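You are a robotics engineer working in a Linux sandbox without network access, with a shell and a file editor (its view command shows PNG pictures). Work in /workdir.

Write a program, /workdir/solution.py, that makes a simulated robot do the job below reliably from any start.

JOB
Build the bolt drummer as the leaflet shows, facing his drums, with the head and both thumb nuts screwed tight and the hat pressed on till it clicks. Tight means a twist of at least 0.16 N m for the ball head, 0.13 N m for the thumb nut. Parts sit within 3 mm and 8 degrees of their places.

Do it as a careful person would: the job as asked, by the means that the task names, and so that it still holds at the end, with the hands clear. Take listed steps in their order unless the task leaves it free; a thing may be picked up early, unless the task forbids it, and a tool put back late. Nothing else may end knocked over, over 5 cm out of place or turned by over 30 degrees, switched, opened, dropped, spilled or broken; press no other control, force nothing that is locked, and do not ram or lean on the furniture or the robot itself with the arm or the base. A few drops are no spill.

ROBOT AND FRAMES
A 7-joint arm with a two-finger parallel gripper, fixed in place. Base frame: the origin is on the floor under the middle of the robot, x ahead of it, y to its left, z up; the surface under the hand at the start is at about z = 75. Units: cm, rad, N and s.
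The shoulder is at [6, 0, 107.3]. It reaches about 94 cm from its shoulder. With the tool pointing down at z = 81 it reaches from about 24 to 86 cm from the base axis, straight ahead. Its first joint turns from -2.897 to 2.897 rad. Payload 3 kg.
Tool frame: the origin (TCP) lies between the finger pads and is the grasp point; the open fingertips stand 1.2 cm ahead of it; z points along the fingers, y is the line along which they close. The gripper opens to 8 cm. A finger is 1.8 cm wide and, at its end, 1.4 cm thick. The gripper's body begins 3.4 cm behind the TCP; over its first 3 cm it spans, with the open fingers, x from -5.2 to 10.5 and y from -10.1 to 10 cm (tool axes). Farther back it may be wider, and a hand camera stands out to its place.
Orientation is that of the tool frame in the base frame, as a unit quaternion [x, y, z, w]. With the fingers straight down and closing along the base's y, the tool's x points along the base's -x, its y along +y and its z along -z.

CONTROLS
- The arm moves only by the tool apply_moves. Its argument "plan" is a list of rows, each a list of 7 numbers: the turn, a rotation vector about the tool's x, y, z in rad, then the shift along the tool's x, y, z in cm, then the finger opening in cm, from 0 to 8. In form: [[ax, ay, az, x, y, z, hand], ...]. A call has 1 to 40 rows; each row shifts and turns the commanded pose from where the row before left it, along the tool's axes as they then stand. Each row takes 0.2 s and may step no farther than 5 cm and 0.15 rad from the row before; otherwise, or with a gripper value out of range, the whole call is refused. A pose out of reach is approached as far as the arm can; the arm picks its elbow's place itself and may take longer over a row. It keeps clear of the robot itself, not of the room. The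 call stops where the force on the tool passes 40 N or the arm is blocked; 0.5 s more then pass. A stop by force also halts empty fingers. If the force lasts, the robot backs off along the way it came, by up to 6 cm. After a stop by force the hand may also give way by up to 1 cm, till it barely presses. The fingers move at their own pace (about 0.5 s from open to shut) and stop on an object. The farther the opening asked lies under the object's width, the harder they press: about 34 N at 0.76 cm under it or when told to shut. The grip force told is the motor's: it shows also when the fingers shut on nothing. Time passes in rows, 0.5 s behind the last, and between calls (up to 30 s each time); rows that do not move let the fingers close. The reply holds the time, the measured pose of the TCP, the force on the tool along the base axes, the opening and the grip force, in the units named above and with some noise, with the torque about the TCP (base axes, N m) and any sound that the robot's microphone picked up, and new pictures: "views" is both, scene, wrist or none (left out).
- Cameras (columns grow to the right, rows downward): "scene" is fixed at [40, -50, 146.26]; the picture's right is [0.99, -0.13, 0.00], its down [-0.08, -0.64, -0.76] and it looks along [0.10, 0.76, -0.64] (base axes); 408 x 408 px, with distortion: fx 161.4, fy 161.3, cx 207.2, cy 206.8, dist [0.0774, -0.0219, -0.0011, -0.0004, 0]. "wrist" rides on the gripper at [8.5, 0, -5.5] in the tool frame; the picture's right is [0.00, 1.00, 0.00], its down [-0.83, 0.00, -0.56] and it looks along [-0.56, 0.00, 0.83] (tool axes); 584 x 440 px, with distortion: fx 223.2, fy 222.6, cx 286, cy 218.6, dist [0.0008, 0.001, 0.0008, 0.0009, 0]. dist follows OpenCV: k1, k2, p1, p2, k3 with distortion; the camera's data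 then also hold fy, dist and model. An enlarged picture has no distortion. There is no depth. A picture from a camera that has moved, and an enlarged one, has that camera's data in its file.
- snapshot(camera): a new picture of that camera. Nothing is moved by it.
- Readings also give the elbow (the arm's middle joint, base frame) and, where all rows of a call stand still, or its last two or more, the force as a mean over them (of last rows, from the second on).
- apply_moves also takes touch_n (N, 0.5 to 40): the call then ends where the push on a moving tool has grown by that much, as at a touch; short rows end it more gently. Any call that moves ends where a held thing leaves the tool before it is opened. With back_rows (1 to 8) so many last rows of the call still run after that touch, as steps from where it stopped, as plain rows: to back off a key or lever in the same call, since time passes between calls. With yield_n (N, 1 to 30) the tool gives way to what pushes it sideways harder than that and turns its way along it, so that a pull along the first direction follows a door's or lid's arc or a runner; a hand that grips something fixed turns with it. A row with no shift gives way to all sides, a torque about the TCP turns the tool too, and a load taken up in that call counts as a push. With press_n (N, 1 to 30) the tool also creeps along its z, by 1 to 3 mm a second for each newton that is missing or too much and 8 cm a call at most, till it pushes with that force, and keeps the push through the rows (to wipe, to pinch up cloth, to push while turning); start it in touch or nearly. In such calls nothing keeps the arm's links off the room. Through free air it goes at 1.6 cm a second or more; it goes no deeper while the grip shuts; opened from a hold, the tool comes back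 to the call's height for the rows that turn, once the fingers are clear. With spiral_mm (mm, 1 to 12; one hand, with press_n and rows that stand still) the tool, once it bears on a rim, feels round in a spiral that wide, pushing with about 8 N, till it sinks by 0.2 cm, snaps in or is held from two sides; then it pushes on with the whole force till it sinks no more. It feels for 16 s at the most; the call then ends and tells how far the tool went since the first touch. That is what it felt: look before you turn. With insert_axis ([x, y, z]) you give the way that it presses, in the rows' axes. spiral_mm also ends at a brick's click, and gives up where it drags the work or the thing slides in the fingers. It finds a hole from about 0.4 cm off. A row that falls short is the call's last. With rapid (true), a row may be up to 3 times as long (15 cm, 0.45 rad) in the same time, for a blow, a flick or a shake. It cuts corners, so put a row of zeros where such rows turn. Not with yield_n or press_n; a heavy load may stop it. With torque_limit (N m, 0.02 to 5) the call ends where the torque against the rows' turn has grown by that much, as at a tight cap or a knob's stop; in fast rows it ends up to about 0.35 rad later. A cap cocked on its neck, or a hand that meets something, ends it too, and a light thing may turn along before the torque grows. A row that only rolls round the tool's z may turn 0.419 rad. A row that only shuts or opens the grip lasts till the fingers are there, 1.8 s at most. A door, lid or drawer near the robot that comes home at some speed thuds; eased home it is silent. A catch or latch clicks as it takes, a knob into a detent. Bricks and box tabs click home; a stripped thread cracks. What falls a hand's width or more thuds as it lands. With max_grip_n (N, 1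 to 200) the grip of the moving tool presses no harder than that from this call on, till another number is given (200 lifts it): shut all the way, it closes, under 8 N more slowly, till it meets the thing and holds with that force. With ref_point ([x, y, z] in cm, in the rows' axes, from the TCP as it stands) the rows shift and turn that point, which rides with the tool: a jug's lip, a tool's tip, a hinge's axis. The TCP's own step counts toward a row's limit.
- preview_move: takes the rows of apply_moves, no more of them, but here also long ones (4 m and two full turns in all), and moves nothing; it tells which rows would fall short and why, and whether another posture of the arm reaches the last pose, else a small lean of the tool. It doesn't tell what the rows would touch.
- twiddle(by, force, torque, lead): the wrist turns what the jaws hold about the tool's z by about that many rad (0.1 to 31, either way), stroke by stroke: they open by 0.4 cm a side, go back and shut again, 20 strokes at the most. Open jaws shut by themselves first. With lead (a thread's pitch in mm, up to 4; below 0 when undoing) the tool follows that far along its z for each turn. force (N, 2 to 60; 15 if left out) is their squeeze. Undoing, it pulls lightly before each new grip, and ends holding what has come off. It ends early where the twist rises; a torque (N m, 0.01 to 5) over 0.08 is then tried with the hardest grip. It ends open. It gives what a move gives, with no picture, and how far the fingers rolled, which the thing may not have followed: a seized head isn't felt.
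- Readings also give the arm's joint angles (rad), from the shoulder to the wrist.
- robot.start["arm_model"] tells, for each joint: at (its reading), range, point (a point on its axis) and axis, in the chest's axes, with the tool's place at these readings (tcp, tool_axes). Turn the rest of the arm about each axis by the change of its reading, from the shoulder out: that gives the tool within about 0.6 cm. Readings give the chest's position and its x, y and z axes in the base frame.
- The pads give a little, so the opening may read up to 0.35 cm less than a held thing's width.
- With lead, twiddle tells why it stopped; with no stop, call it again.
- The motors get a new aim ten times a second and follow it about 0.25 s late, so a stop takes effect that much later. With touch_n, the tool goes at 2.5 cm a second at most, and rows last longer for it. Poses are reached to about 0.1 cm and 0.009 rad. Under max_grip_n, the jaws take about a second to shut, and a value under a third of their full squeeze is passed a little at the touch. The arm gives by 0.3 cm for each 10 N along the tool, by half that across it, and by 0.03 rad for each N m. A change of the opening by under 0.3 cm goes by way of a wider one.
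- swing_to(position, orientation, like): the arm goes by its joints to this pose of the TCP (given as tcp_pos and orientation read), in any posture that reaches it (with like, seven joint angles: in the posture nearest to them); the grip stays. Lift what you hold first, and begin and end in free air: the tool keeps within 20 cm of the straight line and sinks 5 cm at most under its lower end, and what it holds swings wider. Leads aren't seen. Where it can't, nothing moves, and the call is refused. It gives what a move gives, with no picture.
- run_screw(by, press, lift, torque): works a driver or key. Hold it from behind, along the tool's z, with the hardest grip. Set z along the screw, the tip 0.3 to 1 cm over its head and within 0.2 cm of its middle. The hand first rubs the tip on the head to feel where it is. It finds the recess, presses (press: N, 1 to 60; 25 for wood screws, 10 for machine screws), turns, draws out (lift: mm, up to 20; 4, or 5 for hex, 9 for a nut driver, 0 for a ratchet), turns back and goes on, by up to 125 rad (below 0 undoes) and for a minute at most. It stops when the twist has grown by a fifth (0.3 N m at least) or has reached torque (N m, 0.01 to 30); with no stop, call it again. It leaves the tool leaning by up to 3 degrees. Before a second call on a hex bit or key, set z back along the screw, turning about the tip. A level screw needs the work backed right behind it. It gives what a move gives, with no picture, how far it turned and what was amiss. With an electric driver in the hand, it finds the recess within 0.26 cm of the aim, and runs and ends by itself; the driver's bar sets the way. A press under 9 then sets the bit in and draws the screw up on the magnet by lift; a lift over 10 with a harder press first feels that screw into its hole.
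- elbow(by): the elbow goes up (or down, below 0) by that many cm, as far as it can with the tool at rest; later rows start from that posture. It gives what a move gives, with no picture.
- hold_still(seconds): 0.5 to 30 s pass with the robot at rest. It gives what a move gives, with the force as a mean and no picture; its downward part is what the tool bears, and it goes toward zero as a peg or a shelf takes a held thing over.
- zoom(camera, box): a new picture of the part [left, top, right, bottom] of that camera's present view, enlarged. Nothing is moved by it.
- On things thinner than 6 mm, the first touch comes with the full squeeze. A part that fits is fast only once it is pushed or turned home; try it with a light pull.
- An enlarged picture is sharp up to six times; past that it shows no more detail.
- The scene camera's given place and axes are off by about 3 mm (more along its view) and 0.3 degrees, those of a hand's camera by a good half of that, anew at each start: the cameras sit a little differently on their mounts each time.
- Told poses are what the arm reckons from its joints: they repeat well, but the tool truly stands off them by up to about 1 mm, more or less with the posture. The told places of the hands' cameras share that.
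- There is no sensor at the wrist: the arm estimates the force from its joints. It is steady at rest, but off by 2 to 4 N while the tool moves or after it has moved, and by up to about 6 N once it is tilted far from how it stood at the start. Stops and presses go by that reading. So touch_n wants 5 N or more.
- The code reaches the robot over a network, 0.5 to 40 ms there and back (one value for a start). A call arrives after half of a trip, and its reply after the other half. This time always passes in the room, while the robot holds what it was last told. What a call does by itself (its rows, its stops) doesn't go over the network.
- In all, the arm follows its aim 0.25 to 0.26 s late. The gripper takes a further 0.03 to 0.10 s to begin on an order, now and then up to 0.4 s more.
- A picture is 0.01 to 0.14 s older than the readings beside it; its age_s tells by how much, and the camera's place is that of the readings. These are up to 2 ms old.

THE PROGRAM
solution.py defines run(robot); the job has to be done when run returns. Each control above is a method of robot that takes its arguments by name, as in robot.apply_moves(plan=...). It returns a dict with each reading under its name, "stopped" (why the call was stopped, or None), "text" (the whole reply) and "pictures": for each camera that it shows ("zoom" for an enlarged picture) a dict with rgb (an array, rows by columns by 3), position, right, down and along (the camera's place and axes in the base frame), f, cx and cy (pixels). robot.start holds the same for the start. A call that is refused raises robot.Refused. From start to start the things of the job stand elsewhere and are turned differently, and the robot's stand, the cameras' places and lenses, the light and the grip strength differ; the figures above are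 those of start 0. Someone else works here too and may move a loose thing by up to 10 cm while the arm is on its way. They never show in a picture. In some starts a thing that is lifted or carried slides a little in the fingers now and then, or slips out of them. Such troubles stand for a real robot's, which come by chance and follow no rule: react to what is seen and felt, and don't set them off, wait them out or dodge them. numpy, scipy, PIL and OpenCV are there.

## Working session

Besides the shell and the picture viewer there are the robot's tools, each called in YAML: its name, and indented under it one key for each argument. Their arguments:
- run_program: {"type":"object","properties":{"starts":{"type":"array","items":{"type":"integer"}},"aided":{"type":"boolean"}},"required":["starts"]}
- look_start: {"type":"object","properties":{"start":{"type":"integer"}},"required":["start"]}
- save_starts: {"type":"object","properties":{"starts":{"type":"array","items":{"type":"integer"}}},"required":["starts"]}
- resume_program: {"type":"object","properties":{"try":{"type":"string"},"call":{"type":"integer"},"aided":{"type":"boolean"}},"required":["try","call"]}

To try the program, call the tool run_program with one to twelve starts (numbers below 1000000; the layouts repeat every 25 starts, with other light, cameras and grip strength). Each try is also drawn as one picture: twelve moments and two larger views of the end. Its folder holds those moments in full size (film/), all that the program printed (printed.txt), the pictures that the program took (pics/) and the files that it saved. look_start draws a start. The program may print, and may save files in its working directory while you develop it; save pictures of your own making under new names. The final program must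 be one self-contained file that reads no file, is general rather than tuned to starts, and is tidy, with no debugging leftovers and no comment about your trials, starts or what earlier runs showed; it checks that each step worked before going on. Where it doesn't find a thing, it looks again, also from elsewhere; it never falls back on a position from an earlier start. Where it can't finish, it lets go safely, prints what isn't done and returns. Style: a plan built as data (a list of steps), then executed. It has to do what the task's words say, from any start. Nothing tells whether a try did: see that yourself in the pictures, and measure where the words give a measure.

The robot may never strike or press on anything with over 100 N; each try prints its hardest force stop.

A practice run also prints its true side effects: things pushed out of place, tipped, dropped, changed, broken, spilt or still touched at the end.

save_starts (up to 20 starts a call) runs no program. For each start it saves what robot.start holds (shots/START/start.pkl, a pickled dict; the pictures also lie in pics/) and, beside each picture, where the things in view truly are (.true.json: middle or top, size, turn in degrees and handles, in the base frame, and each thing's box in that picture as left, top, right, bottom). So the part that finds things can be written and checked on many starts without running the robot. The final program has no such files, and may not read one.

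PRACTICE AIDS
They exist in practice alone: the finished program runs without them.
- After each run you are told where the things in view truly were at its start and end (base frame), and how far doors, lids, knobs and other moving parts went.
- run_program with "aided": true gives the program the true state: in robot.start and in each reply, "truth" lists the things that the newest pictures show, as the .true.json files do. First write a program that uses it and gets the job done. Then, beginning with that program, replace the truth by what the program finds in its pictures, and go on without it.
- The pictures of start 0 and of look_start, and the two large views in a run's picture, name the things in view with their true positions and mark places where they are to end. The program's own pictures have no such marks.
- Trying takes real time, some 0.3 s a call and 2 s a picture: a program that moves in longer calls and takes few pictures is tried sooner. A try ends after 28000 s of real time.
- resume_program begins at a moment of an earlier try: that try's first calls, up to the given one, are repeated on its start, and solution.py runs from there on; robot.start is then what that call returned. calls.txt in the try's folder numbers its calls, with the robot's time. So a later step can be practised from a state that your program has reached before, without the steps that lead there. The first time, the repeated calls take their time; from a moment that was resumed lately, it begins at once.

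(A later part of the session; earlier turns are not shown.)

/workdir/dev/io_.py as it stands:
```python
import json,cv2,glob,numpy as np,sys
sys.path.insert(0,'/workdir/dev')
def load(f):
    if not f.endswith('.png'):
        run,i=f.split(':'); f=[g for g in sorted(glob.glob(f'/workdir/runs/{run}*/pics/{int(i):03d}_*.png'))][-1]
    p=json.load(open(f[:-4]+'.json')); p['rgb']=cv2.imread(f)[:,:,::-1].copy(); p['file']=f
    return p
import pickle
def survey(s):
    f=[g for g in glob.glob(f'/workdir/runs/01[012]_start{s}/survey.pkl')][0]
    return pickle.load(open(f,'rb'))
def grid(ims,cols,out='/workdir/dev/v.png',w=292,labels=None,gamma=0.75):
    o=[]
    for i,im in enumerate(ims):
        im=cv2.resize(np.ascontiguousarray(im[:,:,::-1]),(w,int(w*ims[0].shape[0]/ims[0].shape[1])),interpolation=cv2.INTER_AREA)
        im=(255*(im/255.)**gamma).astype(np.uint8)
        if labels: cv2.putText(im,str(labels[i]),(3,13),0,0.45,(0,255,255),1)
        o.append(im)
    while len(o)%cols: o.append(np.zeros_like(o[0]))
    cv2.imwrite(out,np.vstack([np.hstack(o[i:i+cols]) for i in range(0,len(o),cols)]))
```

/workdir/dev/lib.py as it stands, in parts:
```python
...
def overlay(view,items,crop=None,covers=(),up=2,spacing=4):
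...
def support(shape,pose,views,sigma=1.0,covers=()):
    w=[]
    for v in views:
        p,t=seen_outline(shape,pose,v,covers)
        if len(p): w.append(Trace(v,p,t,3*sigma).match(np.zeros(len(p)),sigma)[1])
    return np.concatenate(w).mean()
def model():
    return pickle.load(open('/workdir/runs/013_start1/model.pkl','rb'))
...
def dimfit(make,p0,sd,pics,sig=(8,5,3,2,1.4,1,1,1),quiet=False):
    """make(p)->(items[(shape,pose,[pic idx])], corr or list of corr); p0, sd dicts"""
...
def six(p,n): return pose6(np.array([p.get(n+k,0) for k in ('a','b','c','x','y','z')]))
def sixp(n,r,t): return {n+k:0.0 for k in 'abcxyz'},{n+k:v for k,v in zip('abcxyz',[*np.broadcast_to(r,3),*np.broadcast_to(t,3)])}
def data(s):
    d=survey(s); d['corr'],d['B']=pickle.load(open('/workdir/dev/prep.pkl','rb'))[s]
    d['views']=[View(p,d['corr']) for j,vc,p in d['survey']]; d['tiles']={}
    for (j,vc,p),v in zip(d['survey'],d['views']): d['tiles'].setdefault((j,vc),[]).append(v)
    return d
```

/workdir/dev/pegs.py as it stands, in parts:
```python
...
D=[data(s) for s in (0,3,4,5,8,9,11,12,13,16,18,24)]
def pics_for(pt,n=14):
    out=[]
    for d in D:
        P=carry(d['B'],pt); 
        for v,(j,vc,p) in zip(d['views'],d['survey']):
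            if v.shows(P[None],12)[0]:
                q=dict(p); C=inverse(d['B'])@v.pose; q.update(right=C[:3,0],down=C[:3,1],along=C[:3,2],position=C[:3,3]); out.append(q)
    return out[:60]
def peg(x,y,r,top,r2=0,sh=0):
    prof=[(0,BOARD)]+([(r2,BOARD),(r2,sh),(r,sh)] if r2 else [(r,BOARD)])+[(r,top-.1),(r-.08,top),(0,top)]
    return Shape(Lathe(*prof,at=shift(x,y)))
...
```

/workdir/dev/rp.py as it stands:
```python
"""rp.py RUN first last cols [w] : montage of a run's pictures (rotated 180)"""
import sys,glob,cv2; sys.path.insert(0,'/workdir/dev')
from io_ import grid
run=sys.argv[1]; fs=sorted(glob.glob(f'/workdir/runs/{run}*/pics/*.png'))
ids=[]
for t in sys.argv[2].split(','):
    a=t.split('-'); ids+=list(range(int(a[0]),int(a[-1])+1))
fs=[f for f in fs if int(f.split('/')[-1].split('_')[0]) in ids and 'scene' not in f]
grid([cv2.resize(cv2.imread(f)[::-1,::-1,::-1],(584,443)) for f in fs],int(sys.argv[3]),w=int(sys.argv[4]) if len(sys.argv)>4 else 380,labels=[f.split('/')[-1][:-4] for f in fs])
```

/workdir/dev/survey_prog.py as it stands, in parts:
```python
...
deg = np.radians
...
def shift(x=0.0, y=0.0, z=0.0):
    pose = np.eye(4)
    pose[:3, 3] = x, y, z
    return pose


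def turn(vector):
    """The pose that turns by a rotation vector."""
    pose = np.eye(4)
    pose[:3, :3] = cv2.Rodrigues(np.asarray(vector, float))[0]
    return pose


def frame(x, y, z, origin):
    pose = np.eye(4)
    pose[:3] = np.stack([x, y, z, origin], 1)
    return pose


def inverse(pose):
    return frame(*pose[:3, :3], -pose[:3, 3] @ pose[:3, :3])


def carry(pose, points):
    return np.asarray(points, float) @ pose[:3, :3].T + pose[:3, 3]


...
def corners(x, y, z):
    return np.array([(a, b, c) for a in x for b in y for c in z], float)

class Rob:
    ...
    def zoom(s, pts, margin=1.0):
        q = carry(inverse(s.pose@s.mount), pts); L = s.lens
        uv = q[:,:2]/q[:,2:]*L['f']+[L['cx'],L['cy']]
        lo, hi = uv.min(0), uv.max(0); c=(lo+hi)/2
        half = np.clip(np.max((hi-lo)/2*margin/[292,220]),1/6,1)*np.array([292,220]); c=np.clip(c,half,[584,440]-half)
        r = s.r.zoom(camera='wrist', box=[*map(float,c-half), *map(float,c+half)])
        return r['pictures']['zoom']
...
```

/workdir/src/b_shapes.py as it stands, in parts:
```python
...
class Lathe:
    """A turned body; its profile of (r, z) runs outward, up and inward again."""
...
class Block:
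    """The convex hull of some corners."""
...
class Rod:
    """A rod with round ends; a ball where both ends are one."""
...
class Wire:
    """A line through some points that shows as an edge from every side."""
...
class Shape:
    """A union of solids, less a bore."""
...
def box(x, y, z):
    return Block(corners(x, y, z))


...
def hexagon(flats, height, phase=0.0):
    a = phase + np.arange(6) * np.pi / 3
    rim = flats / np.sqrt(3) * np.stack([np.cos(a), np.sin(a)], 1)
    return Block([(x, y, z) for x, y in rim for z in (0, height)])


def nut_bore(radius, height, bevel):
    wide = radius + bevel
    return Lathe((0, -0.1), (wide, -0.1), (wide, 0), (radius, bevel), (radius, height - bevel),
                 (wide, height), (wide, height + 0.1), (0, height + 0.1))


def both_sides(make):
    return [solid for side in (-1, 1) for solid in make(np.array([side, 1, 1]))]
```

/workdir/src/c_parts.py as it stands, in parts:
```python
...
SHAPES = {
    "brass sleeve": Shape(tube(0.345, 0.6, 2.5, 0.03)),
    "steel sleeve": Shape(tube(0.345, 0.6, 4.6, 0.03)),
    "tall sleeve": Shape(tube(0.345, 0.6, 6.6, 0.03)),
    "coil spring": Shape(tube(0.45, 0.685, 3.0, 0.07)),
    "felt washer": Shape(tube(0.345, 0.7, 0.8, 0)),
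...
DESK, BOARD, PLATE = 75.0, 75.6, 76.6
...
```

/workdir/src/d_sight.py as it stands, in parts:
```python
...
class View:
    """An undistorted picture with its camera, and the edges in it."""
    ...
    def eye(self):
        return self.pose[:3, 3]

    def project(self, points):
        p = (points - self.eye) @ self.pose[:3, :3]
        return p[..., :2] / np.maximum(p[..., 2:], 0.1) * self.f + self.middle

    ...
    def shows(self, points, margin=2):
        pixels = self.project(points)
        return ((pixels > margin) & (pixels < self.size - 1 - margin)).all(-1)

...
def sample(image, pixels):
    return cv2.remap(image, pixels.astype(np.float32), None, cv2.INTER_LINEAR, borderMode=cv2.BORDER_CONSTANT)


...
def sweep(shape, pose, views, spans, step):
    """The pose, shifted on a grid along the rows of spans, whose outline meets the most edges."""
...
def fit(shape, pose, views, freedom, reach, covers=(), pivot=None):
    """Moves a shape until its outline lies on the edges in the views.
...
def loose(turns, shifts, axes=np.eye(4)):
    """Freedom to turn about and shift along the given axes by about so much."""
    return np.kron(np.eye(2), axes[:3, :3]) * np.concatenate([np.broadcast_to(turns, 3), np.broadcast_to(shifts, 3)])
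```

View /workdir/dev/v.png

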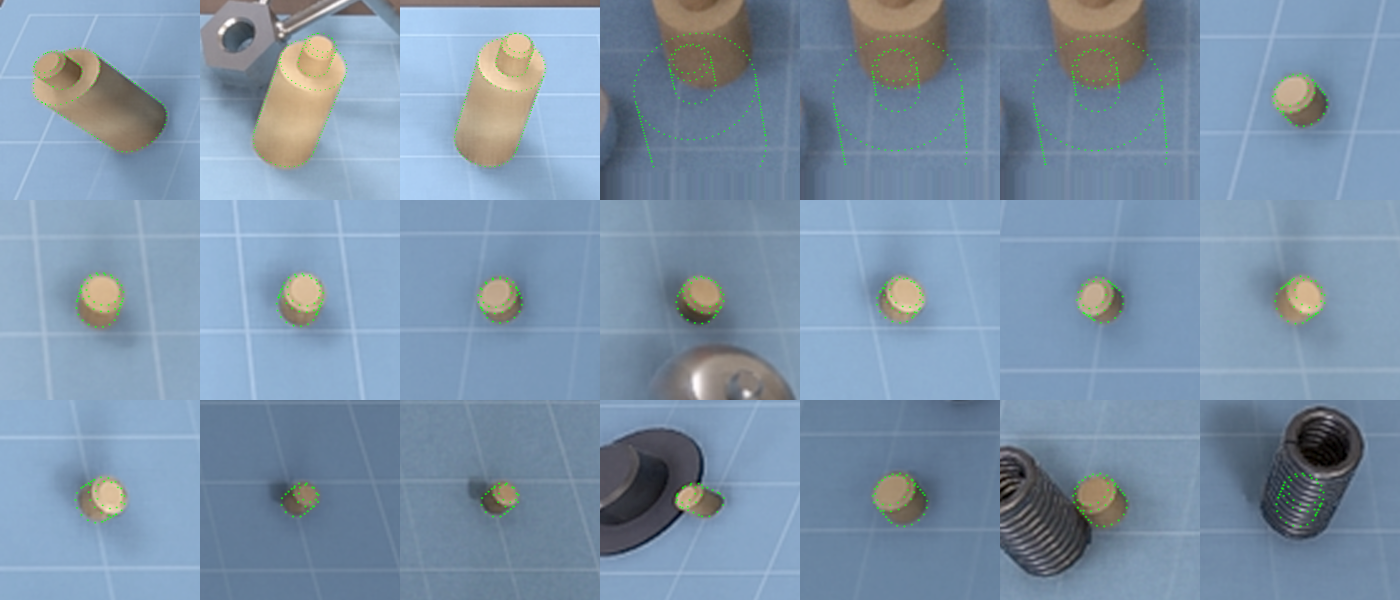

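```bash
cd /workdir && cat > dev/pegs2.py <<'EOF'
src=open('/workdir/dev/pegs.py').read(); exec(src[:src.index('ims=[]')])
ims=[]
def show(vs,sh,crop=1.4,up=3): 
    global ims; ims+=[cv2.resize(overlay(v,[(sh,np.eye(4))],crop=crop,up=up,spacing=3),(300,300))[::-1,::-1] for v in (vs[0],vs[len(vs)//2],vs[-1])]
p0=dict(x=27.5,y=1,r=.38,top=78.2,r2=.8,sh=77.4); P=pics_for([27.5,1,77]); sd={k:.3 if k in('top','sh') else .15 for k in p0}
p,vs=dimfit(lambda p:([(peg(**p),np.eye(4),range(len(P)))],np.eye(4)),p0,sd,P,sig=(8,5,3,2,1.4,1,1)); show(vs,peg(**p))
def crad(x,y,w,g,t,top,rx,rz):
    return Shape(*[box((x-w,x+w),(y+s*g,y+s*t),(BOARD,top)) for s in(-1,1)],*[Lathe((0,-g),(.3,-g),(.3,g),(0,g),at=shift(x+s*rx,y,rz)@turn(-X*deg(90))) for s in(-1,1)])
p0=dict(x=25.5,y=-9.5,w=1.8,g=.66,t=.94,top=76.4,rx=1.43,rz=75.93); P=pics_for([25.5,-9.5,76])
p,vs=dimfit(lambda p:([(crad(**p),np.eye(4),range(len(P)))],np.eye(4)),p0,{k:.1 for k in p0},P,sig=(5,3,2,1.4,1,1)); show(vs,crad(**p))
for p0 in (dict(x=-27,y=-7.5,r=.285,top=77.5),dict(x=-29,y=1,r=.285,top=77.5),dict(x=15,y=10,r=.38,top=77.3),dict(x=-7.5,y=-7,r=.285,top=76.9)):
    P=pics_for([p0['x'],p0['y'],77]); mk=lambda p:Shape(Lathe((0,p['top']-.15),(p['r'],p['top']-.15),(p['r'],p['top']-.1),(p['r']-.08,p['top']),(0,p['top']),at=shift(p['x'],p['y'])))
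    p,vs=dimfit(lambda p:([(mk(p),np.eye(4),range(len(P)))],np.eye(4)),p0,dict(x=.05,y=.05,r=.01,top=.3),P,sig=(3,2,1.4,1,1))
p0=dict(a=34,b=14.5); P=sum([pics_for(q)[:8] for q in ([-34,-13,75],[34,-13,75],[-34,13,75],[34,13,75])],[])
mk=lambda p:Shape(Wire(*[(x*p['a'],y*p['b'],BOARD) for x,y in((-1,-1),(1,-1),(1,1),(-1,1),(-1,-1))]))
p,vs=dimfit(lambda p:([(mk(p),np.eye(4),range(len(P)))],np.eye(4)),p0,dict(a=.2,b=.2),P,sig=(3,2,1.4,1,1))
grid(ims,6,w=250)
# leaflet etc from wide pictures
W=[]
for d in D[:8]:
    for p in d['wrist'][:2]+[d['start']]:
        v=View(p,d['corr']); v.pose=inverse(d['B'])@v.pose; W.append(v)
L=Shape(Wire((-5,16,75),(35.5,16,75),(35.5,31,101),(-5,31,101),(-5,16,75))); K=Shape(box((-40,-5),(22,36),(75,78.5))); S=Shape(box((36,54),(9,31),(75,77.5))); DK=Shape(Wire((-80,-22.5,75),(58,-22.5,75),(58,50,75)))
grid([overlay(v,[(L,np.eye(4)),(K,np.eye(4)),(S,np.eye(4)),(DK,np.eye(4))],up=2,spacing=3)[::-1,::-1] for v in (W[0],W[1],W[5],W[8],W[10],W[14])],3,w=560,out='/workdir/dev/v2.png')
EOF
python3 dev/pegs2.py
```

```text
support 0.436 x=27.488 y=1.490 r=0.811 top=77.724 r2=0.796 sh=77.592
support 0.576 x=25.491 y=-9.488 w=1.818 g=0.779 t=0.965 top=76.353(±0.02) rx=1.431 rz=76.010
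support 0.627 x=-27.010 y=-7.494 r=0.262 top=77.412
support 0.631 x=-29.010 y=1.021 r=0.265 top=77.388
support 0.731 x=14.993 y=9.986 r=0.361 top=77.340
support 0.405 x=-7.514 y=-7.000 r=0.255 top=76.771
support 0.71 a=33.995 b=14.490
```

View /workdir/dev/v2.png

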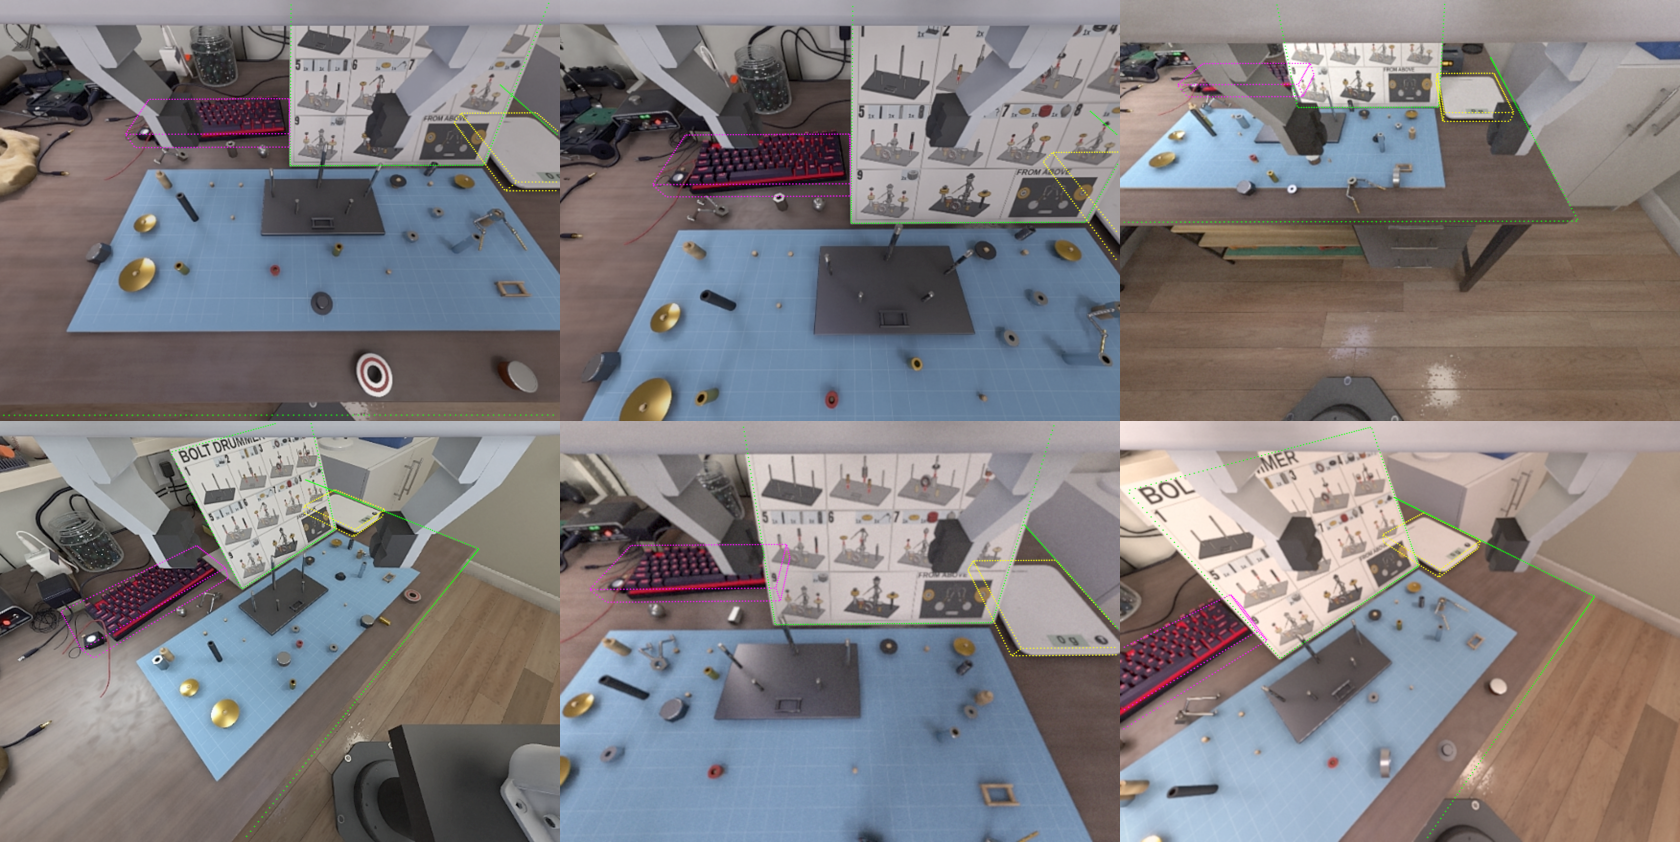

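```bash
cd /workdir && cat > dev/fitarm.py <<'EOF'
exec(open('/workdir/dev/lib.py').read())
pics=[];poses=[]
for s in range(25):
    d=data(s); c=[(t,p) for t,p in d['close'] if t['name']=='arm nut' and t['tilt']<3]
    if c and len(poses)<5:
        print(s,c[0][0]); idx=[]
        for t,p in c:
            q=dict(p); C=inverse(d['B'])@View(p,d['corr']).pose; q.update(right=C[:3,0],down=C[:3,1],along=C[:3,2],position=C[:3,3]); idx.append(len(pics)); pics.append(q)
        poses.append(idx)
def arm(p):
    def one(side):
        P=lambda n: side*np.array([p[n+k] for k in 'xyz'])
        return [Rod(P('s'),P('e'),p['r']),Rod(P('e'),P('h'),p['r']),Rod(P('s'),P('s'),p['rs']),Rod(P('h'),P('h'),p['rh']),Rod(P('b'),P('t'),p['rt'])]
    return Shape(hexagon(p['F'],p['H']),*both_sides(one),bore=nut_bore(p['bore'],p['H'],.08))
p0=dict(r=.18,rs=.26,rh=.25,rt=.11,F=1.7,H=1.15,bore=.44); sd={k:.02 for k in p0}; sd['H']=.15
for n,v in zip('sehbt',((0.86,-0.08,0.75),(2.5,-0.48,-0.76),(2.32,-2.63,-0.45),(2.2,-2.17,-0.3),(3.58,-5.14,-1.48))):
    for k,x in zip('xyz',v): p0[n+k]=x; sd[n+k]=.1
for i in range(len(poses)):
    a,b=sixp(f'p{i}',(.005,.005,.03),(.08,.08,.03)); p0.update(a); sd.update(b)
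def make(p):
    sh=arm(p); return [(sh,shift(27.5,1.5,77.6)@six(p,f'p{i}'),idx) for i,idx in enumerate(poses)],np.eye(4)
p,vs=dimfit(make,p0,sd,pics,sig=(10,8,5,3,2,1.4,1,1))
it=make(p)[0]
grid([overlay(vs[j],[(sh,po)],up=2,spacing=4)[::-1,::-1] for sh,po,idx in it[:3] for j in idx],3,w=560)
EOF
python3 dev/fitarm.py
```

```text
0 {'name': 'arm nut', 'centre': [53.9, 19.3, 77.3], 'size': [7.6, 6.2, 2.9], 'yaw': -45.0, 'tilt': 0, 'foot_top_z': [75.8, 78.7]}
8 {'name': 'arm nut', 'centre': [61.0, 12.2, 77.3], 'size': [7.6, 6.2, 2.9], 'yaw': -45.0, 'tilt': 0, 'foot_top_z': [75.8, 78.7]}
11 {'name': 'arm nut', 'centre': [61.0, 26.3, 77.3], 'size': [7.6, 6.2, 2.9], 'yaw': -45.0, 'tilt': 0, 'foot_top_z': [75.8, 78.7]}
12 {'name': 'arm nut', 'centre': [50.4, 29.9, 77.3], 'size': [7.6, 6.2, 2.9], 'yaw': -45.0, 'tilt': 0, 'foot_top_z': [75.8, 78.7]}
13 {'name': 'arm nut', 'centre': [61.0, 19.3, 77.3], 'size': [7.6, 6.2, 2.9], 'yaw': -45.0, 'tilt': 0, 'foot_top_z': [75.8, 78.7]}
support 0.685 r=0.193 rs=0.278 rh=0.307 rt=0.076 F=1.697 H=1.107 bore=0.443 sx=0.880 sy=0.006 sz=0.643(±0.02) ex=2.591 ey=-0.416 ez=-0.986 hx=2.400 hy=-2.607 hz=-0.571 bx=2.249 by=-2.142 bz=-0.356 tx=3.629 ty=-5.179 tz=-1.553 p0a=-0.000 p0b=0.002 p0c=0.001 p0x=-0.022 p0y=-0.044 p0z=0.074 p1a=0.002 p1b=0.001 p1c=0.001 p1x=-0.003 p1y=-0.010 p1z=0.016 p2a=0.002 p2b=0.002 p2c=0.000 p2x=0.007 p2y=-0.022 p2z=-0.001 p3a=0.003 p3b=0.004 p3c=0.001 p3x=-0.019 p3y=0.008 p3z=-0.022 p4a=0.004 p4b=0.002 p4c=0.002 p4x=-0.024 p4y=0.029 p4z=-0.012
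```

View /workdir/dev/v.png

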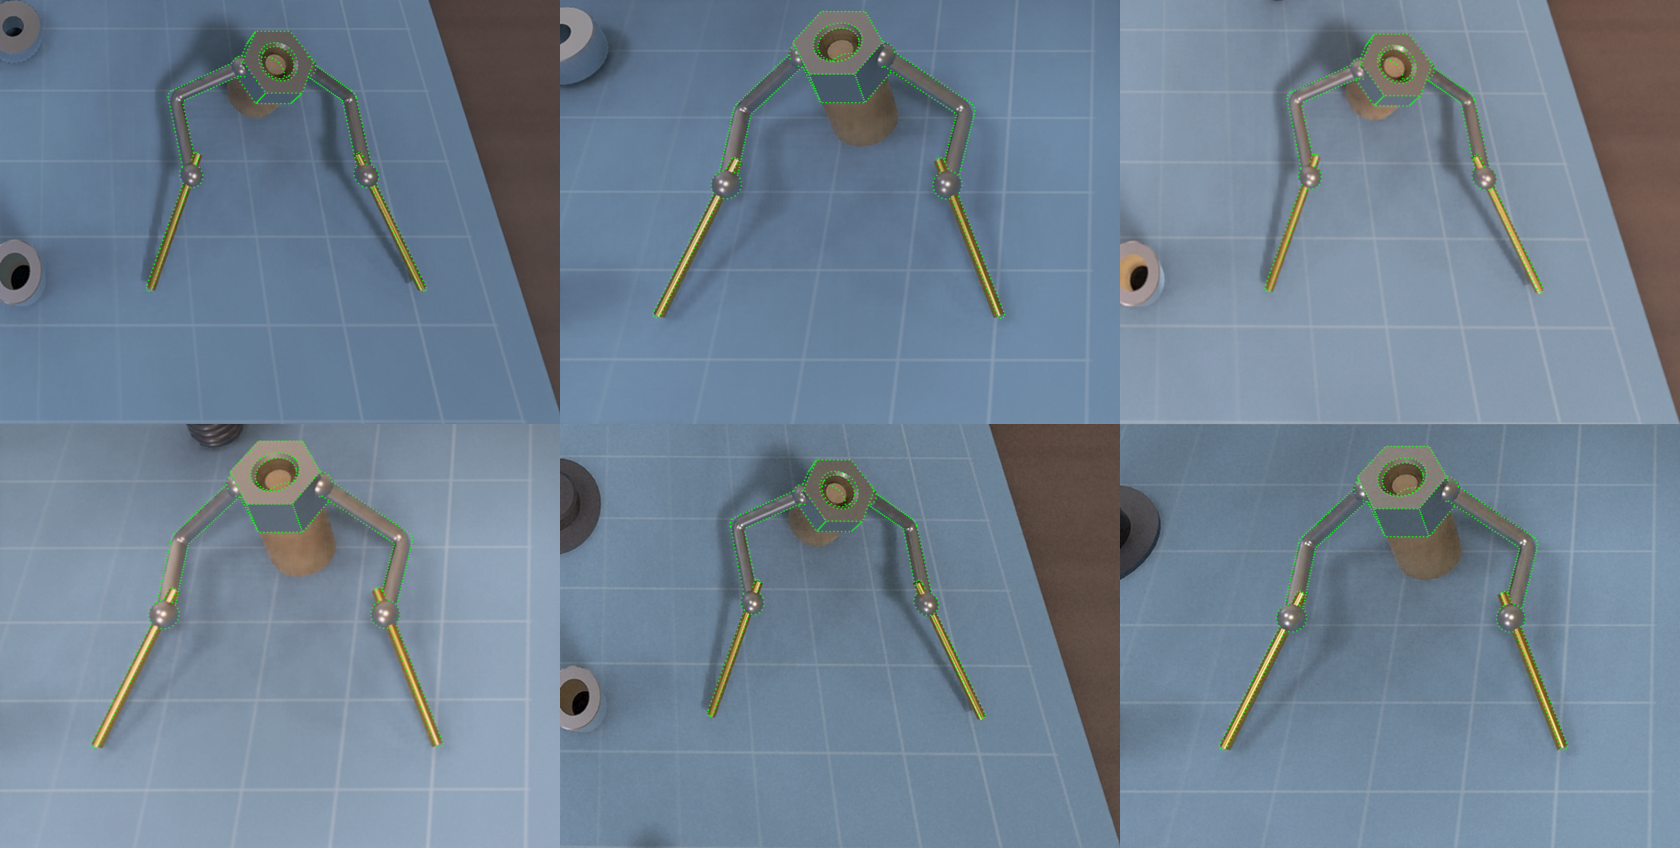

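```bash
cd /workdir && cat > dev/fitleg.py <<'EOF'
exec(open('/workdir/dev/lib.py').read())
pics=[];poses=[]
def inB(d,p):
    q=dict(p); C=inverse(d['B'])@View(p,d['corr']).pose; q.update(right=C[:3,0],down=C[:3,1],along=C[:3,2],position=C[:3,3]); return q
for s in (7,15):
    d=data(s); c=[(t,p) for t,p in d['close'] if t['name']=='leg nut']; idx=[]
    for p in [p for t,p in c]+[p for (j,vc,p) in d['survey'] if vc==-3 and j==0]: idx.append(len(pics)); pics.append(inB(d,p))
    poses.append((shift(-28.5,10,78.8),idx))
# tilted ones: search yaw
LEG=SHAPES['leg nut']
for s in (1,5,12,13):
    d=data(s); c=[(t,p) for t,p in d['close'] if t['name']=='leg nut']; t=c[0][0]; P=[inB(d,p) for t,p in c]; V=[View(p) for p in P]; C=carry(inverse(d['B']),t['centre']); best=(0,None)
    for k in range(0,360,10):
        po=turn(Z*deg(k))@turn(-X*deg(t['tilt'])); po=shift(*(C-carry(po,LEG.centre)))@po
        po=sweep(LEG,po,V,np.eye(3)*.3,.15); sc=support(LEG,po,V,4)
        if sc>best[0]: best=(sc,po)
    po,sc=fit(LEG,best[1],V,loose(.1,.2),.3); print(s,t['tilt'],sc,po[:3,3],po[2,:3])
    if sc>.35: poses.append((po,list(range(len(pics),len(pics)+2)))); pics+=P
def legs(p):
    def one(side):
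        P=lambda n: side*np.array([p[n+k] for k in 'xyz'])
        return [Rod(P('h'),P('k'),p['r']),Rod(P('k'),P('a'),p['r']),Block(side*corners((p['x0'],p['x1']),(p['y0'],p['y1']),(p['z0'],p['z1'])))]
    return Shape(hexagon(p['F'],p['H'],deg(30)),*both_sides(one),bore=nut_bore(p['bore'],p['H'],.08))
p0=dict(r=.235,F=1.9,H=1.2,bore=.44); sd={k:.03 for k in p0}
for k,v in dict(x0=1.44,x1=1.98,y0=-4.26,y1=-3.08,z0=-2.89,z1=-2.55).items(): p0[k]=v; sd[k]=.1
for n,v in zip('hka',((0.45,-0.8,0.65),(1.4,-3.02,0.8),(1.71,-3.36,-2.55))):
    for k,x in zip('xyz',v): p0[n+k]=x; sd[n+k]=.1
for i in range(len(poses)):
    a,b=sixp(f'p{i}',.03,.08); p0.update(a); sd.update(b)
def make(p):
    sh=legs(p); return [(sh,po@six(p,f'p{i}'),idx) for i,(po,idx) in enumerate(poses)],np.eye(4)
p,vs=dimfit(make,p0,sd,pics,sig=(6,4,3,2,1.4,1,1))
it=make(p)[0]
ims=[cv2.resize(overlay(vs[j],[(sh,po)],up=2,spacing=4,crop=1.1),(400,400))[::-1,::-1] for sh,po,idx in it[:4] for j in idx[:2]]
# head
hp=[];poses=[]
for s in (0,1,4,5,8,9):
    d=data(s); ts=[t for t in d['things'] if t['name']=='ball head']
    if not ts or ts[0]['tilt']>2: continue
    C=carry(inverse(d['B']),ts[0]['centre']); z=BOARD if C[2]>76.8 else DESK; idx=[]
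    for (j,vc,q),v in zip(d['survey'],d['views']):
        if v.shows(np.array([ts[0]['centre']]),40)[0]: idx.append(len(hp)); hp.append(inB(d,q))
    if idx: poses.append((shift(C[0],C[1],z),idx)); print(ts[0]['size'])
m=model(); print(type(m), m.keys() if hasattr(m,'keys') else len(m))
grid(ims,4,w=400)
EOF
python3 dev/fitleg.py 2>&1 | cut -c1-700; ls runs/016_start1/pics/*.png | tail -12
```

```text
1 43 0.45894573559861024 [-15.5    16.158  75.648] [ 0.002 -0.677  0.736]
5 37 0.4614431743588867 [-20.984   7.636  76.34 ] [ 0.008 -0.594  0.804]
12 42 0.45579875881291904 [-13.547  18.186  75.691] [-0.173 -0.634  0.754]
13 37 0.5428297627037321 [-26.368   6.214  76.181] [ 0.016 -0.589  0.808]
support 0.462 r=0.221 F=1.912 H=1.210 bore=0.443 x0=1.454 x1=1.976 y0=-4.180 y1=-3.052 z0=-2.964 z1=-2.600 hx=0.455(±0.04) hy=-0.793(±0.09) hz=0.594 kx=1.400 ky=-3.010 kz=0.809 ax=1.703 ay=-3.327 az=-2.539(±0.03) p0a=0.064 p0b=-0.007 p0c=0.012 p0x=-0.036 p0y=0.025 p0z=0.006 p1a=0.019 p1b=0.035 p1c=-0.033 p1x=-0.063 p1y=-0.017 p1z=0.170 p2a=-0.010 p2b=-0.001 p2c=0.001 p2x=-0.000 p2y=-0.011 p2z=-0.006 p3a=-0.011 p3b=-0.002 p3c=-0.003 p3x=0.002 p3y=-0.014 p3z=-0.012 p4a=-0.012 p4b=0.001 p4c=0.005 p4x=-0.001 p4y=0.003 p4z=-0.009 p5a=-0.015 p5b=0.002 p5c=0.002 p5x=-0.003 p5y=-0.019 p5z=-0.008
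[2.5, 2.4, 3.0]
<class 'dict'> dict_keys(['B', 'mount', 'pics'])
runs/016_start1/pics/202_zoom.png
runs/016_start1/pics/203_zoom.png
runs/016_start1/pics/205_zoom.png
runs/016_start1/pics/207_zoom.png
runs/016_start1/pics/213_zoom.png
runs/016_start1/pics/215_zoom.png
runs/016_start1/pics/218_zoom.png
runs/016_start1/pics/221_zoom.png
runs/016_start1/pics/224_zoom.png
runs/016_start1/pics/227_zoom.png
runs/016_start1/pics/230_zoom.png
runs/016_start1/pics/233_zoom.png
```

View /workdir/dev/v.png

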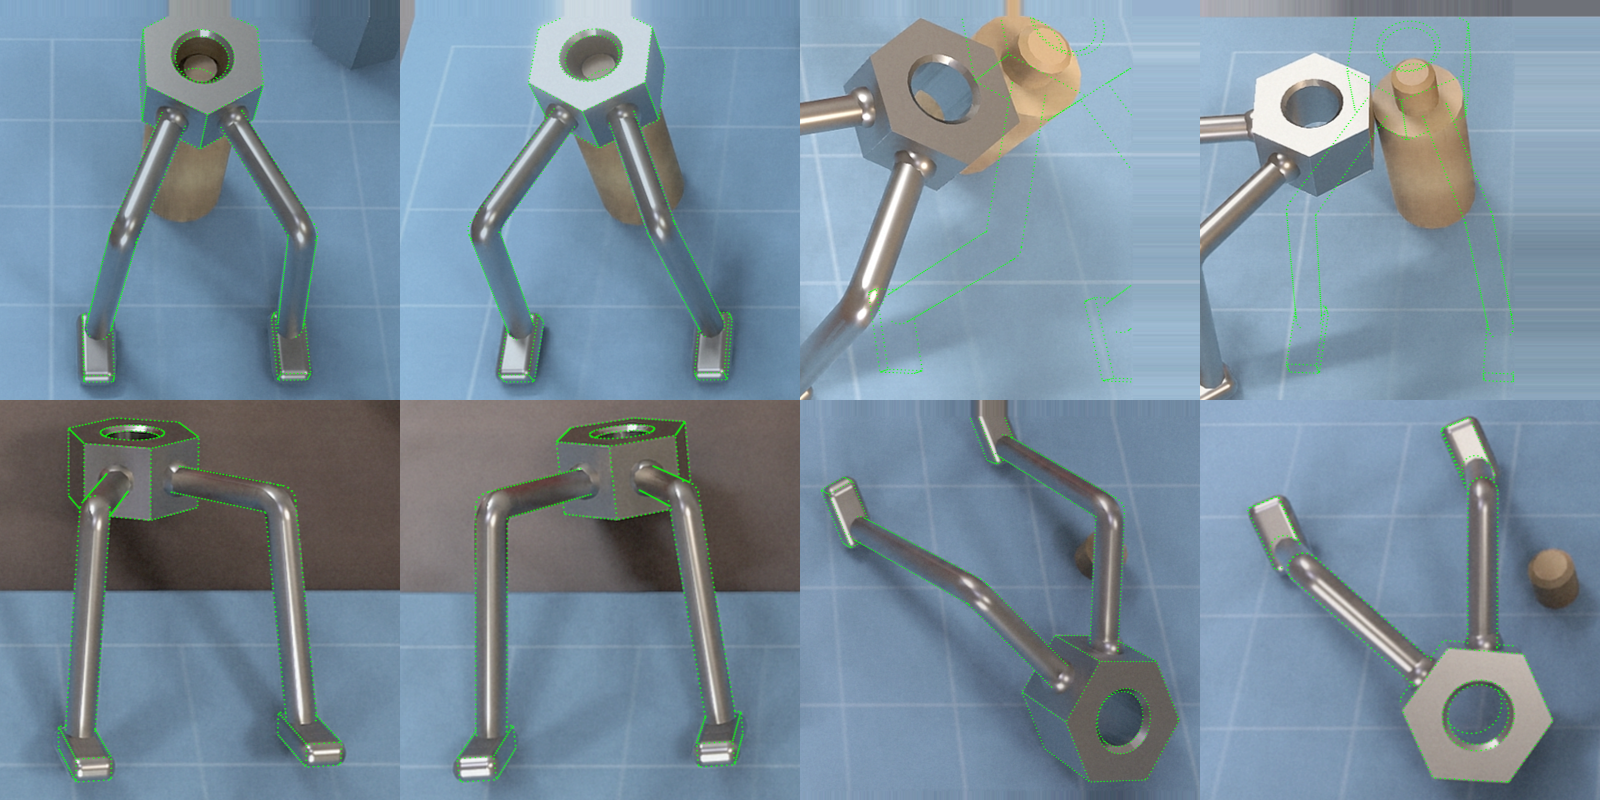

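```bash
cd /workdir
python3 - <<'EOF'
exec(open('/workdir/dev/lib.py').read())
for s in range(25):
    st=pickle.load(open(f'/workdir/shots/{s}/start.pkl','rb'))
    if s<3: print(st['chest position'],st['arm_model'] if s==0 else '')
print(set(tuple(np.round(pickle.load(open(f'/workdir/shots/{s}/start.pkl','rb'))['chest position'],1)) for s in range(25)))
d=data(5); ims=[]
for s in (5,0):
  d=data(s)
  for v in d['tiles'][(3,-3)][:1]+d['tiles'][(2,-3)][:1]: ims.append(v.rgb[::-1,::-1][:150])
import glob
print([f for f in glob.glob('/workdir/runs/00[1-6]*/pics/*zoom.png')][:40])
EOF
```

```text
[0.0, -0.01, 107.29] {'at': [1.38963, -0.08587, 0.00244, 2.35916, 0.00035, 0.8683, 1.3919], 'range': [[-2.86234, 2.86234], [-1.72788, 1.72788], [-2.86234, 2.86234], [0.10472, 3.03687], [-2.86234, 2.86234], [-0.57596, 3.12414], [-3.64774, 2.07694]], 'point': [[6.0, 0.0, 0.0], [6.0, 0.0, 0.0], [5.51, -2.67, 31.48], [6.97, 5.42, 32.19], [13.14, 39.51, 13.68], [13.14, 39.51, 13.68], [14.7, 48.17, 2.98]], 'axis': [[0.0, 0.0, 1.0], [-0.9836, 0.1803, 0.0], [-0.0155, -0.0844, 0.9963], [-0.9841, 0.1779, -0.0002], [0.1359, 0.7511, -0.6461], [-0.984, 0.178, 0.0], [0.0, 0.0, -1.0]], 'slides': [False, False, False, False, False, False, False], 'tcp': [14.7, 48.17, -7.02], 'tool_axes': [[-1.0, 0.0001, 0.0], [0.0001, 1.0, 0.0], [0.0, 0.0, -1.0]]}
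[-0.01, 0.01, 107.3] 
[-0.01, -0.02, 107.3] 
{(np.float64(0.0), np.float64(-0.0), np.float64(107.3))}
['/workdir/runs/006_start0/pics/011_zoom.png', '/workdir/runs/006_start0/pics/004_zoom.png', '/workdir/runs/006_start0/pics/005_zoom.png', '/workdir/runs/006_start0/pics/018_zoom.png', '/workdir/runs/006_start0/pics/012_zoom.png', '/workdir/runs/006_start0/pics/007_zoom.png', '/workdir/runs/006_start0/pics/009_zoom.png', '/workdir/runs/006_start0/pics/020_zoom.png', '/workdir/runs/006_start0/pics/016_zoom.png', '/workdir/runs/006_start0/pics/006_zoom.png', '/workdir/runs/006_start0/pics/010_zoom.png', '/workdir/runs/006_start0/pics/013_zoom.png', '/workdir/runs/006_start0/pics/003_zoom.png', '/workdir/runs/006_start0/pics/017_zoom.png', '/workdir/runs/006_start0/pics/019_zoom.png', '/workdir/runs/006_start3/pics/011_zoom.png', '/workdir/runs/006_start3/pics/004_zoom.png', '/workdir/runs/006_start3/pics/005_zoom.png', '/workdir/runs/006_start3/pics/018_zoom.png', '/workdir/runs/006_start3/pics/012_zoom.png', '/workdir/runs/006_start3/pics/007_zoom.png', '/workdir/runs/006_start3/pics/014_zoom.png', '/workdir/runs/006_start3/pics/020_zoom.png', '/workdir/runs/006_start3/pics/016_zoom.png', '/workdir/runs/006_start3/pics/006_zoom.png', '/workdir/runs/006_start3/pics/010_zoom.png', '/workdir/runs/006_start3/pics/013_zoom.png', '/workdir/runs/006_start3/pics/003_zoom.png', '/workdir/runs/006_start3/pics/017_zoom.png', '/workdir/runs/006_start3/pics/019_zoom.png', '/workdir/runs/004_start0/pics/004_zoom.png', '/workdir/runs/004_start0/pics/005_zoom.png', '/workdir/runs/004_start0/pics/007_zoom.png', '/workdir/runs/004_start0/pics/006_zoom.png', '/workdir/runs/004_start0/pics/002_zoom.png', '/workdir/runs/005_start0/pics/011_zoom.png', '/workdir/runs/005_start0/pics/004_zoom.png',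 '/workdir/runs/005_start0/pics/008_zoom.png', '/workdir/runs/005_start0/pics/005_zoom.png', '/workdir/runs/005_start0/pics/012_zoom.png']
```

```bash
cd /workdir && python3 dev/rp.py 006_start0 0-30 5 320; python3 - <<'EOF'
import cv2,numpy as np
EOF
```

```text
(no output)
```

View /workdir/dev/v.png

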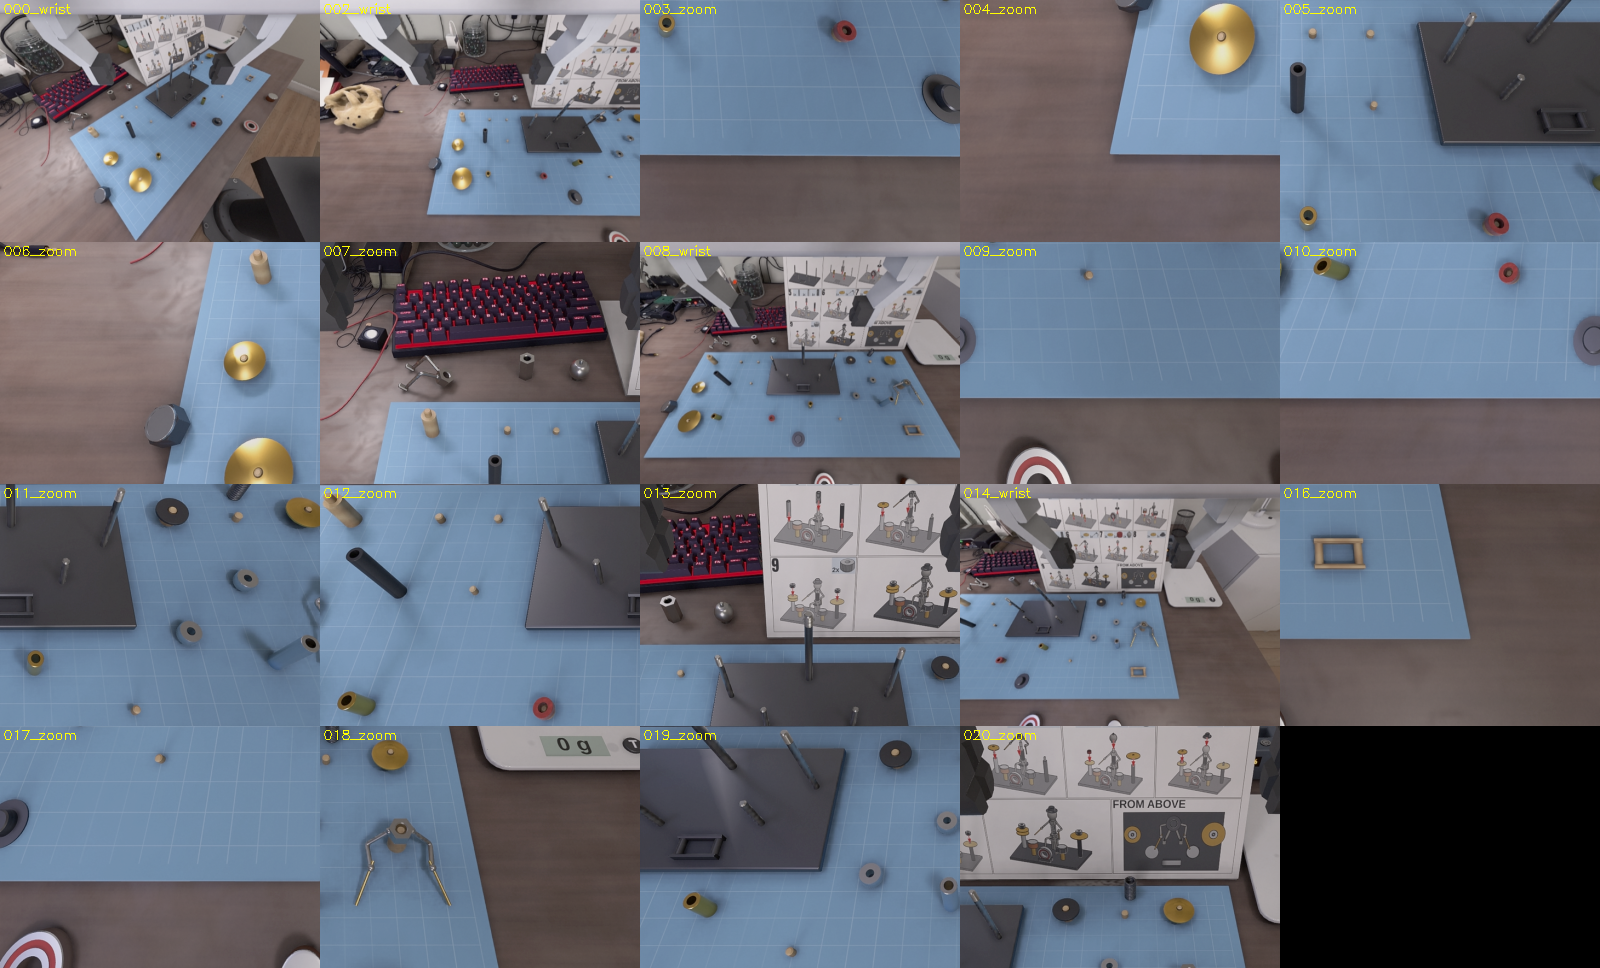

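```bash
cd /workdir && python3 - <<'EOF'
exec(open('/workdir/dev/lib.py').read())
import glob
best=[]
B=shift(49.115,25.07,0.06)@turn(Z*deg(-45.06))
for f in glob.glob('/workdir/runs/00[3-5]*/pics/*zoom.png'):
    p=load(f); print(f[-30:],round(p['f']))
ims=[cv2.imread(f)[::-1,::-1,::-1] for f in sorted(glob.glob('/workdir/runs/005_start0/pics/*zoom.png'))]
grid(ims,4,w=400)
EOF
```

```text
s/004_start0/pics/004_zoom.png 813
s/004_start0/pics/005_zoom.png 816
s/004_start0/pics/007_zoom.png 817
s/004_start0/pics/006_zoom.png 813
s/004_start0/pics/002_zoom.png 428
s/005_start0/pics/011_zoom.png 1328
s/005_start0/pics/004_zoom.png 1328
s/005_start0/pics/008_zoom.png 1330
s/005_start0/pics/005_zoom.png 1329
s/005_start0/pics/012_zoom.png 1330
s/005_start0/pics/007_zoom.png 1327
s/005_start0/pics/009_zoom.png 1332
s/005_start0/pics/014_zoom.png 1332
s/005_start0/pics/006_zoom.png 1332
s/005_start0/pics/010_zoom.png 1332
s/005_start0/pics/013_zoom.png 1332
s/005_start0/pics/003_zoom.png 1326
```

View /workdir/dev/v.png

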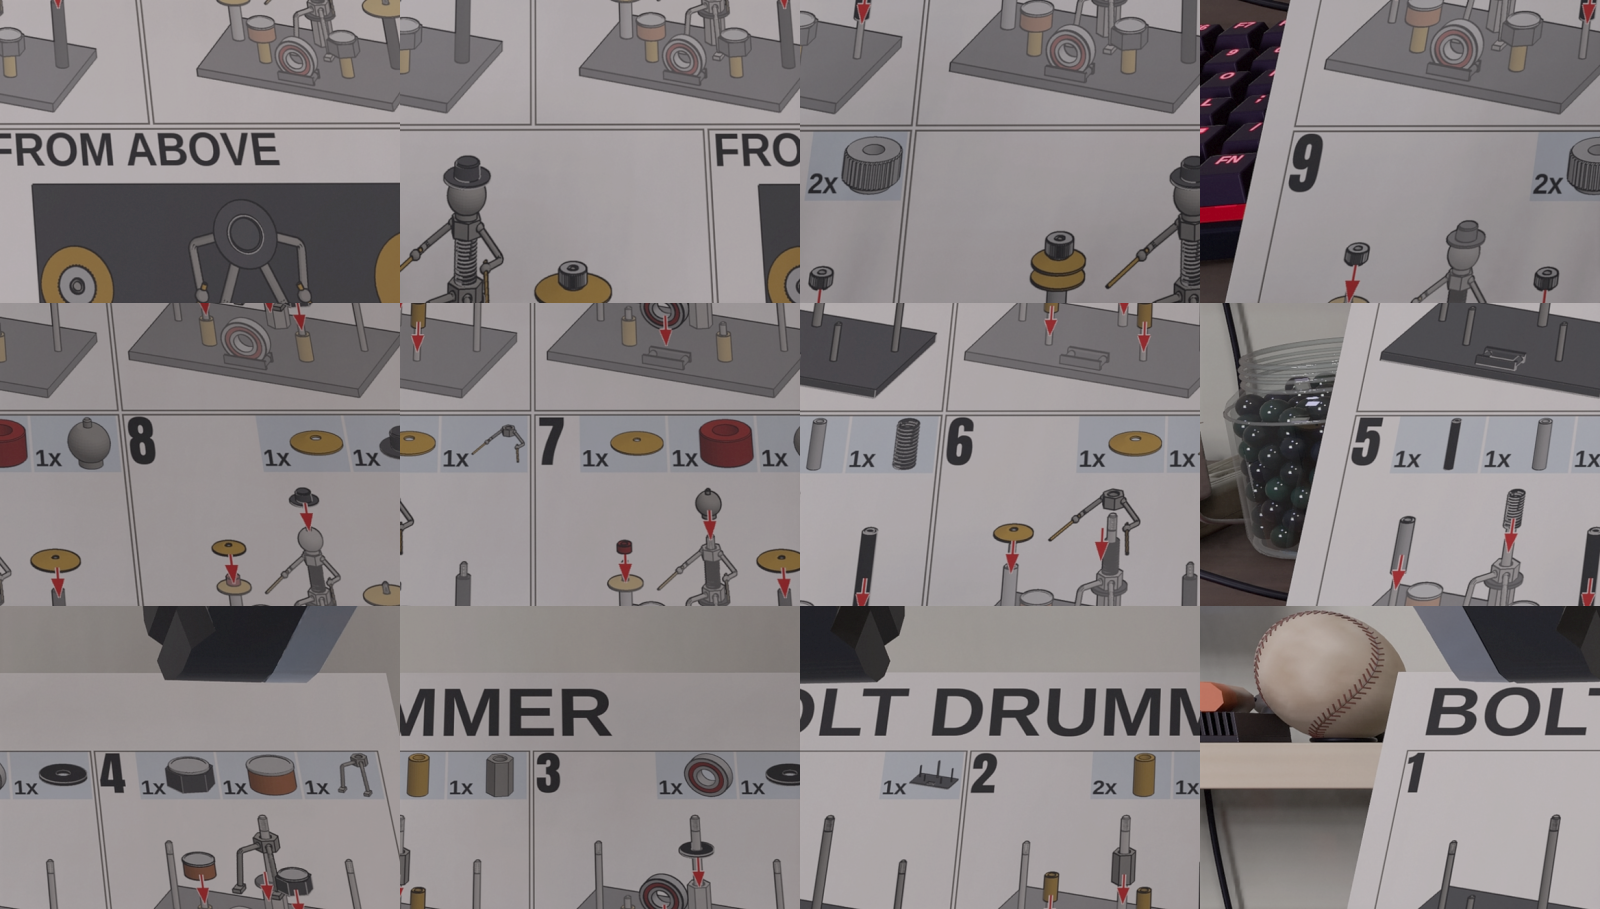

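```bash
cd /workdir && python3 - <<'EOF'
exec(open('/workdir/dev/lib.py').read())
# rectify the leaflet's last panel from the sharpest survey tiles
ims=[]
for s in (5,13,18,22):
    d=data(s); k=40
    a,b=np.meshgrid(np.arange(20,36,1/k),np.arange(10,0,-1/k)); G=np.stack([a,16+b*.5,75+b*.866],-1); P=carry(d['B'],G)
    v=max(d['views'],key=lambda v:v.shows(P[::10,::10].reshape(-1,3)).mean()); ims.append(sample(v.rgb,v.project(P)))
v=View(load('006_start0:20')); d=data(0); ims.append(sample(v.rgb,v.project(carry(d['B'],G))))
im=cv2.imread('/workdir/runs/006_start0/pics/020_zoom.png')[::-1,::-1,::-1][150:290,290:520]; ims.append(cv2.resize(im,(640,400),interpolation=cv2.INTER_CUBIC))
grid(ims,3,w=540,gamma=.6)
EOF
```

```text
(no output)
```

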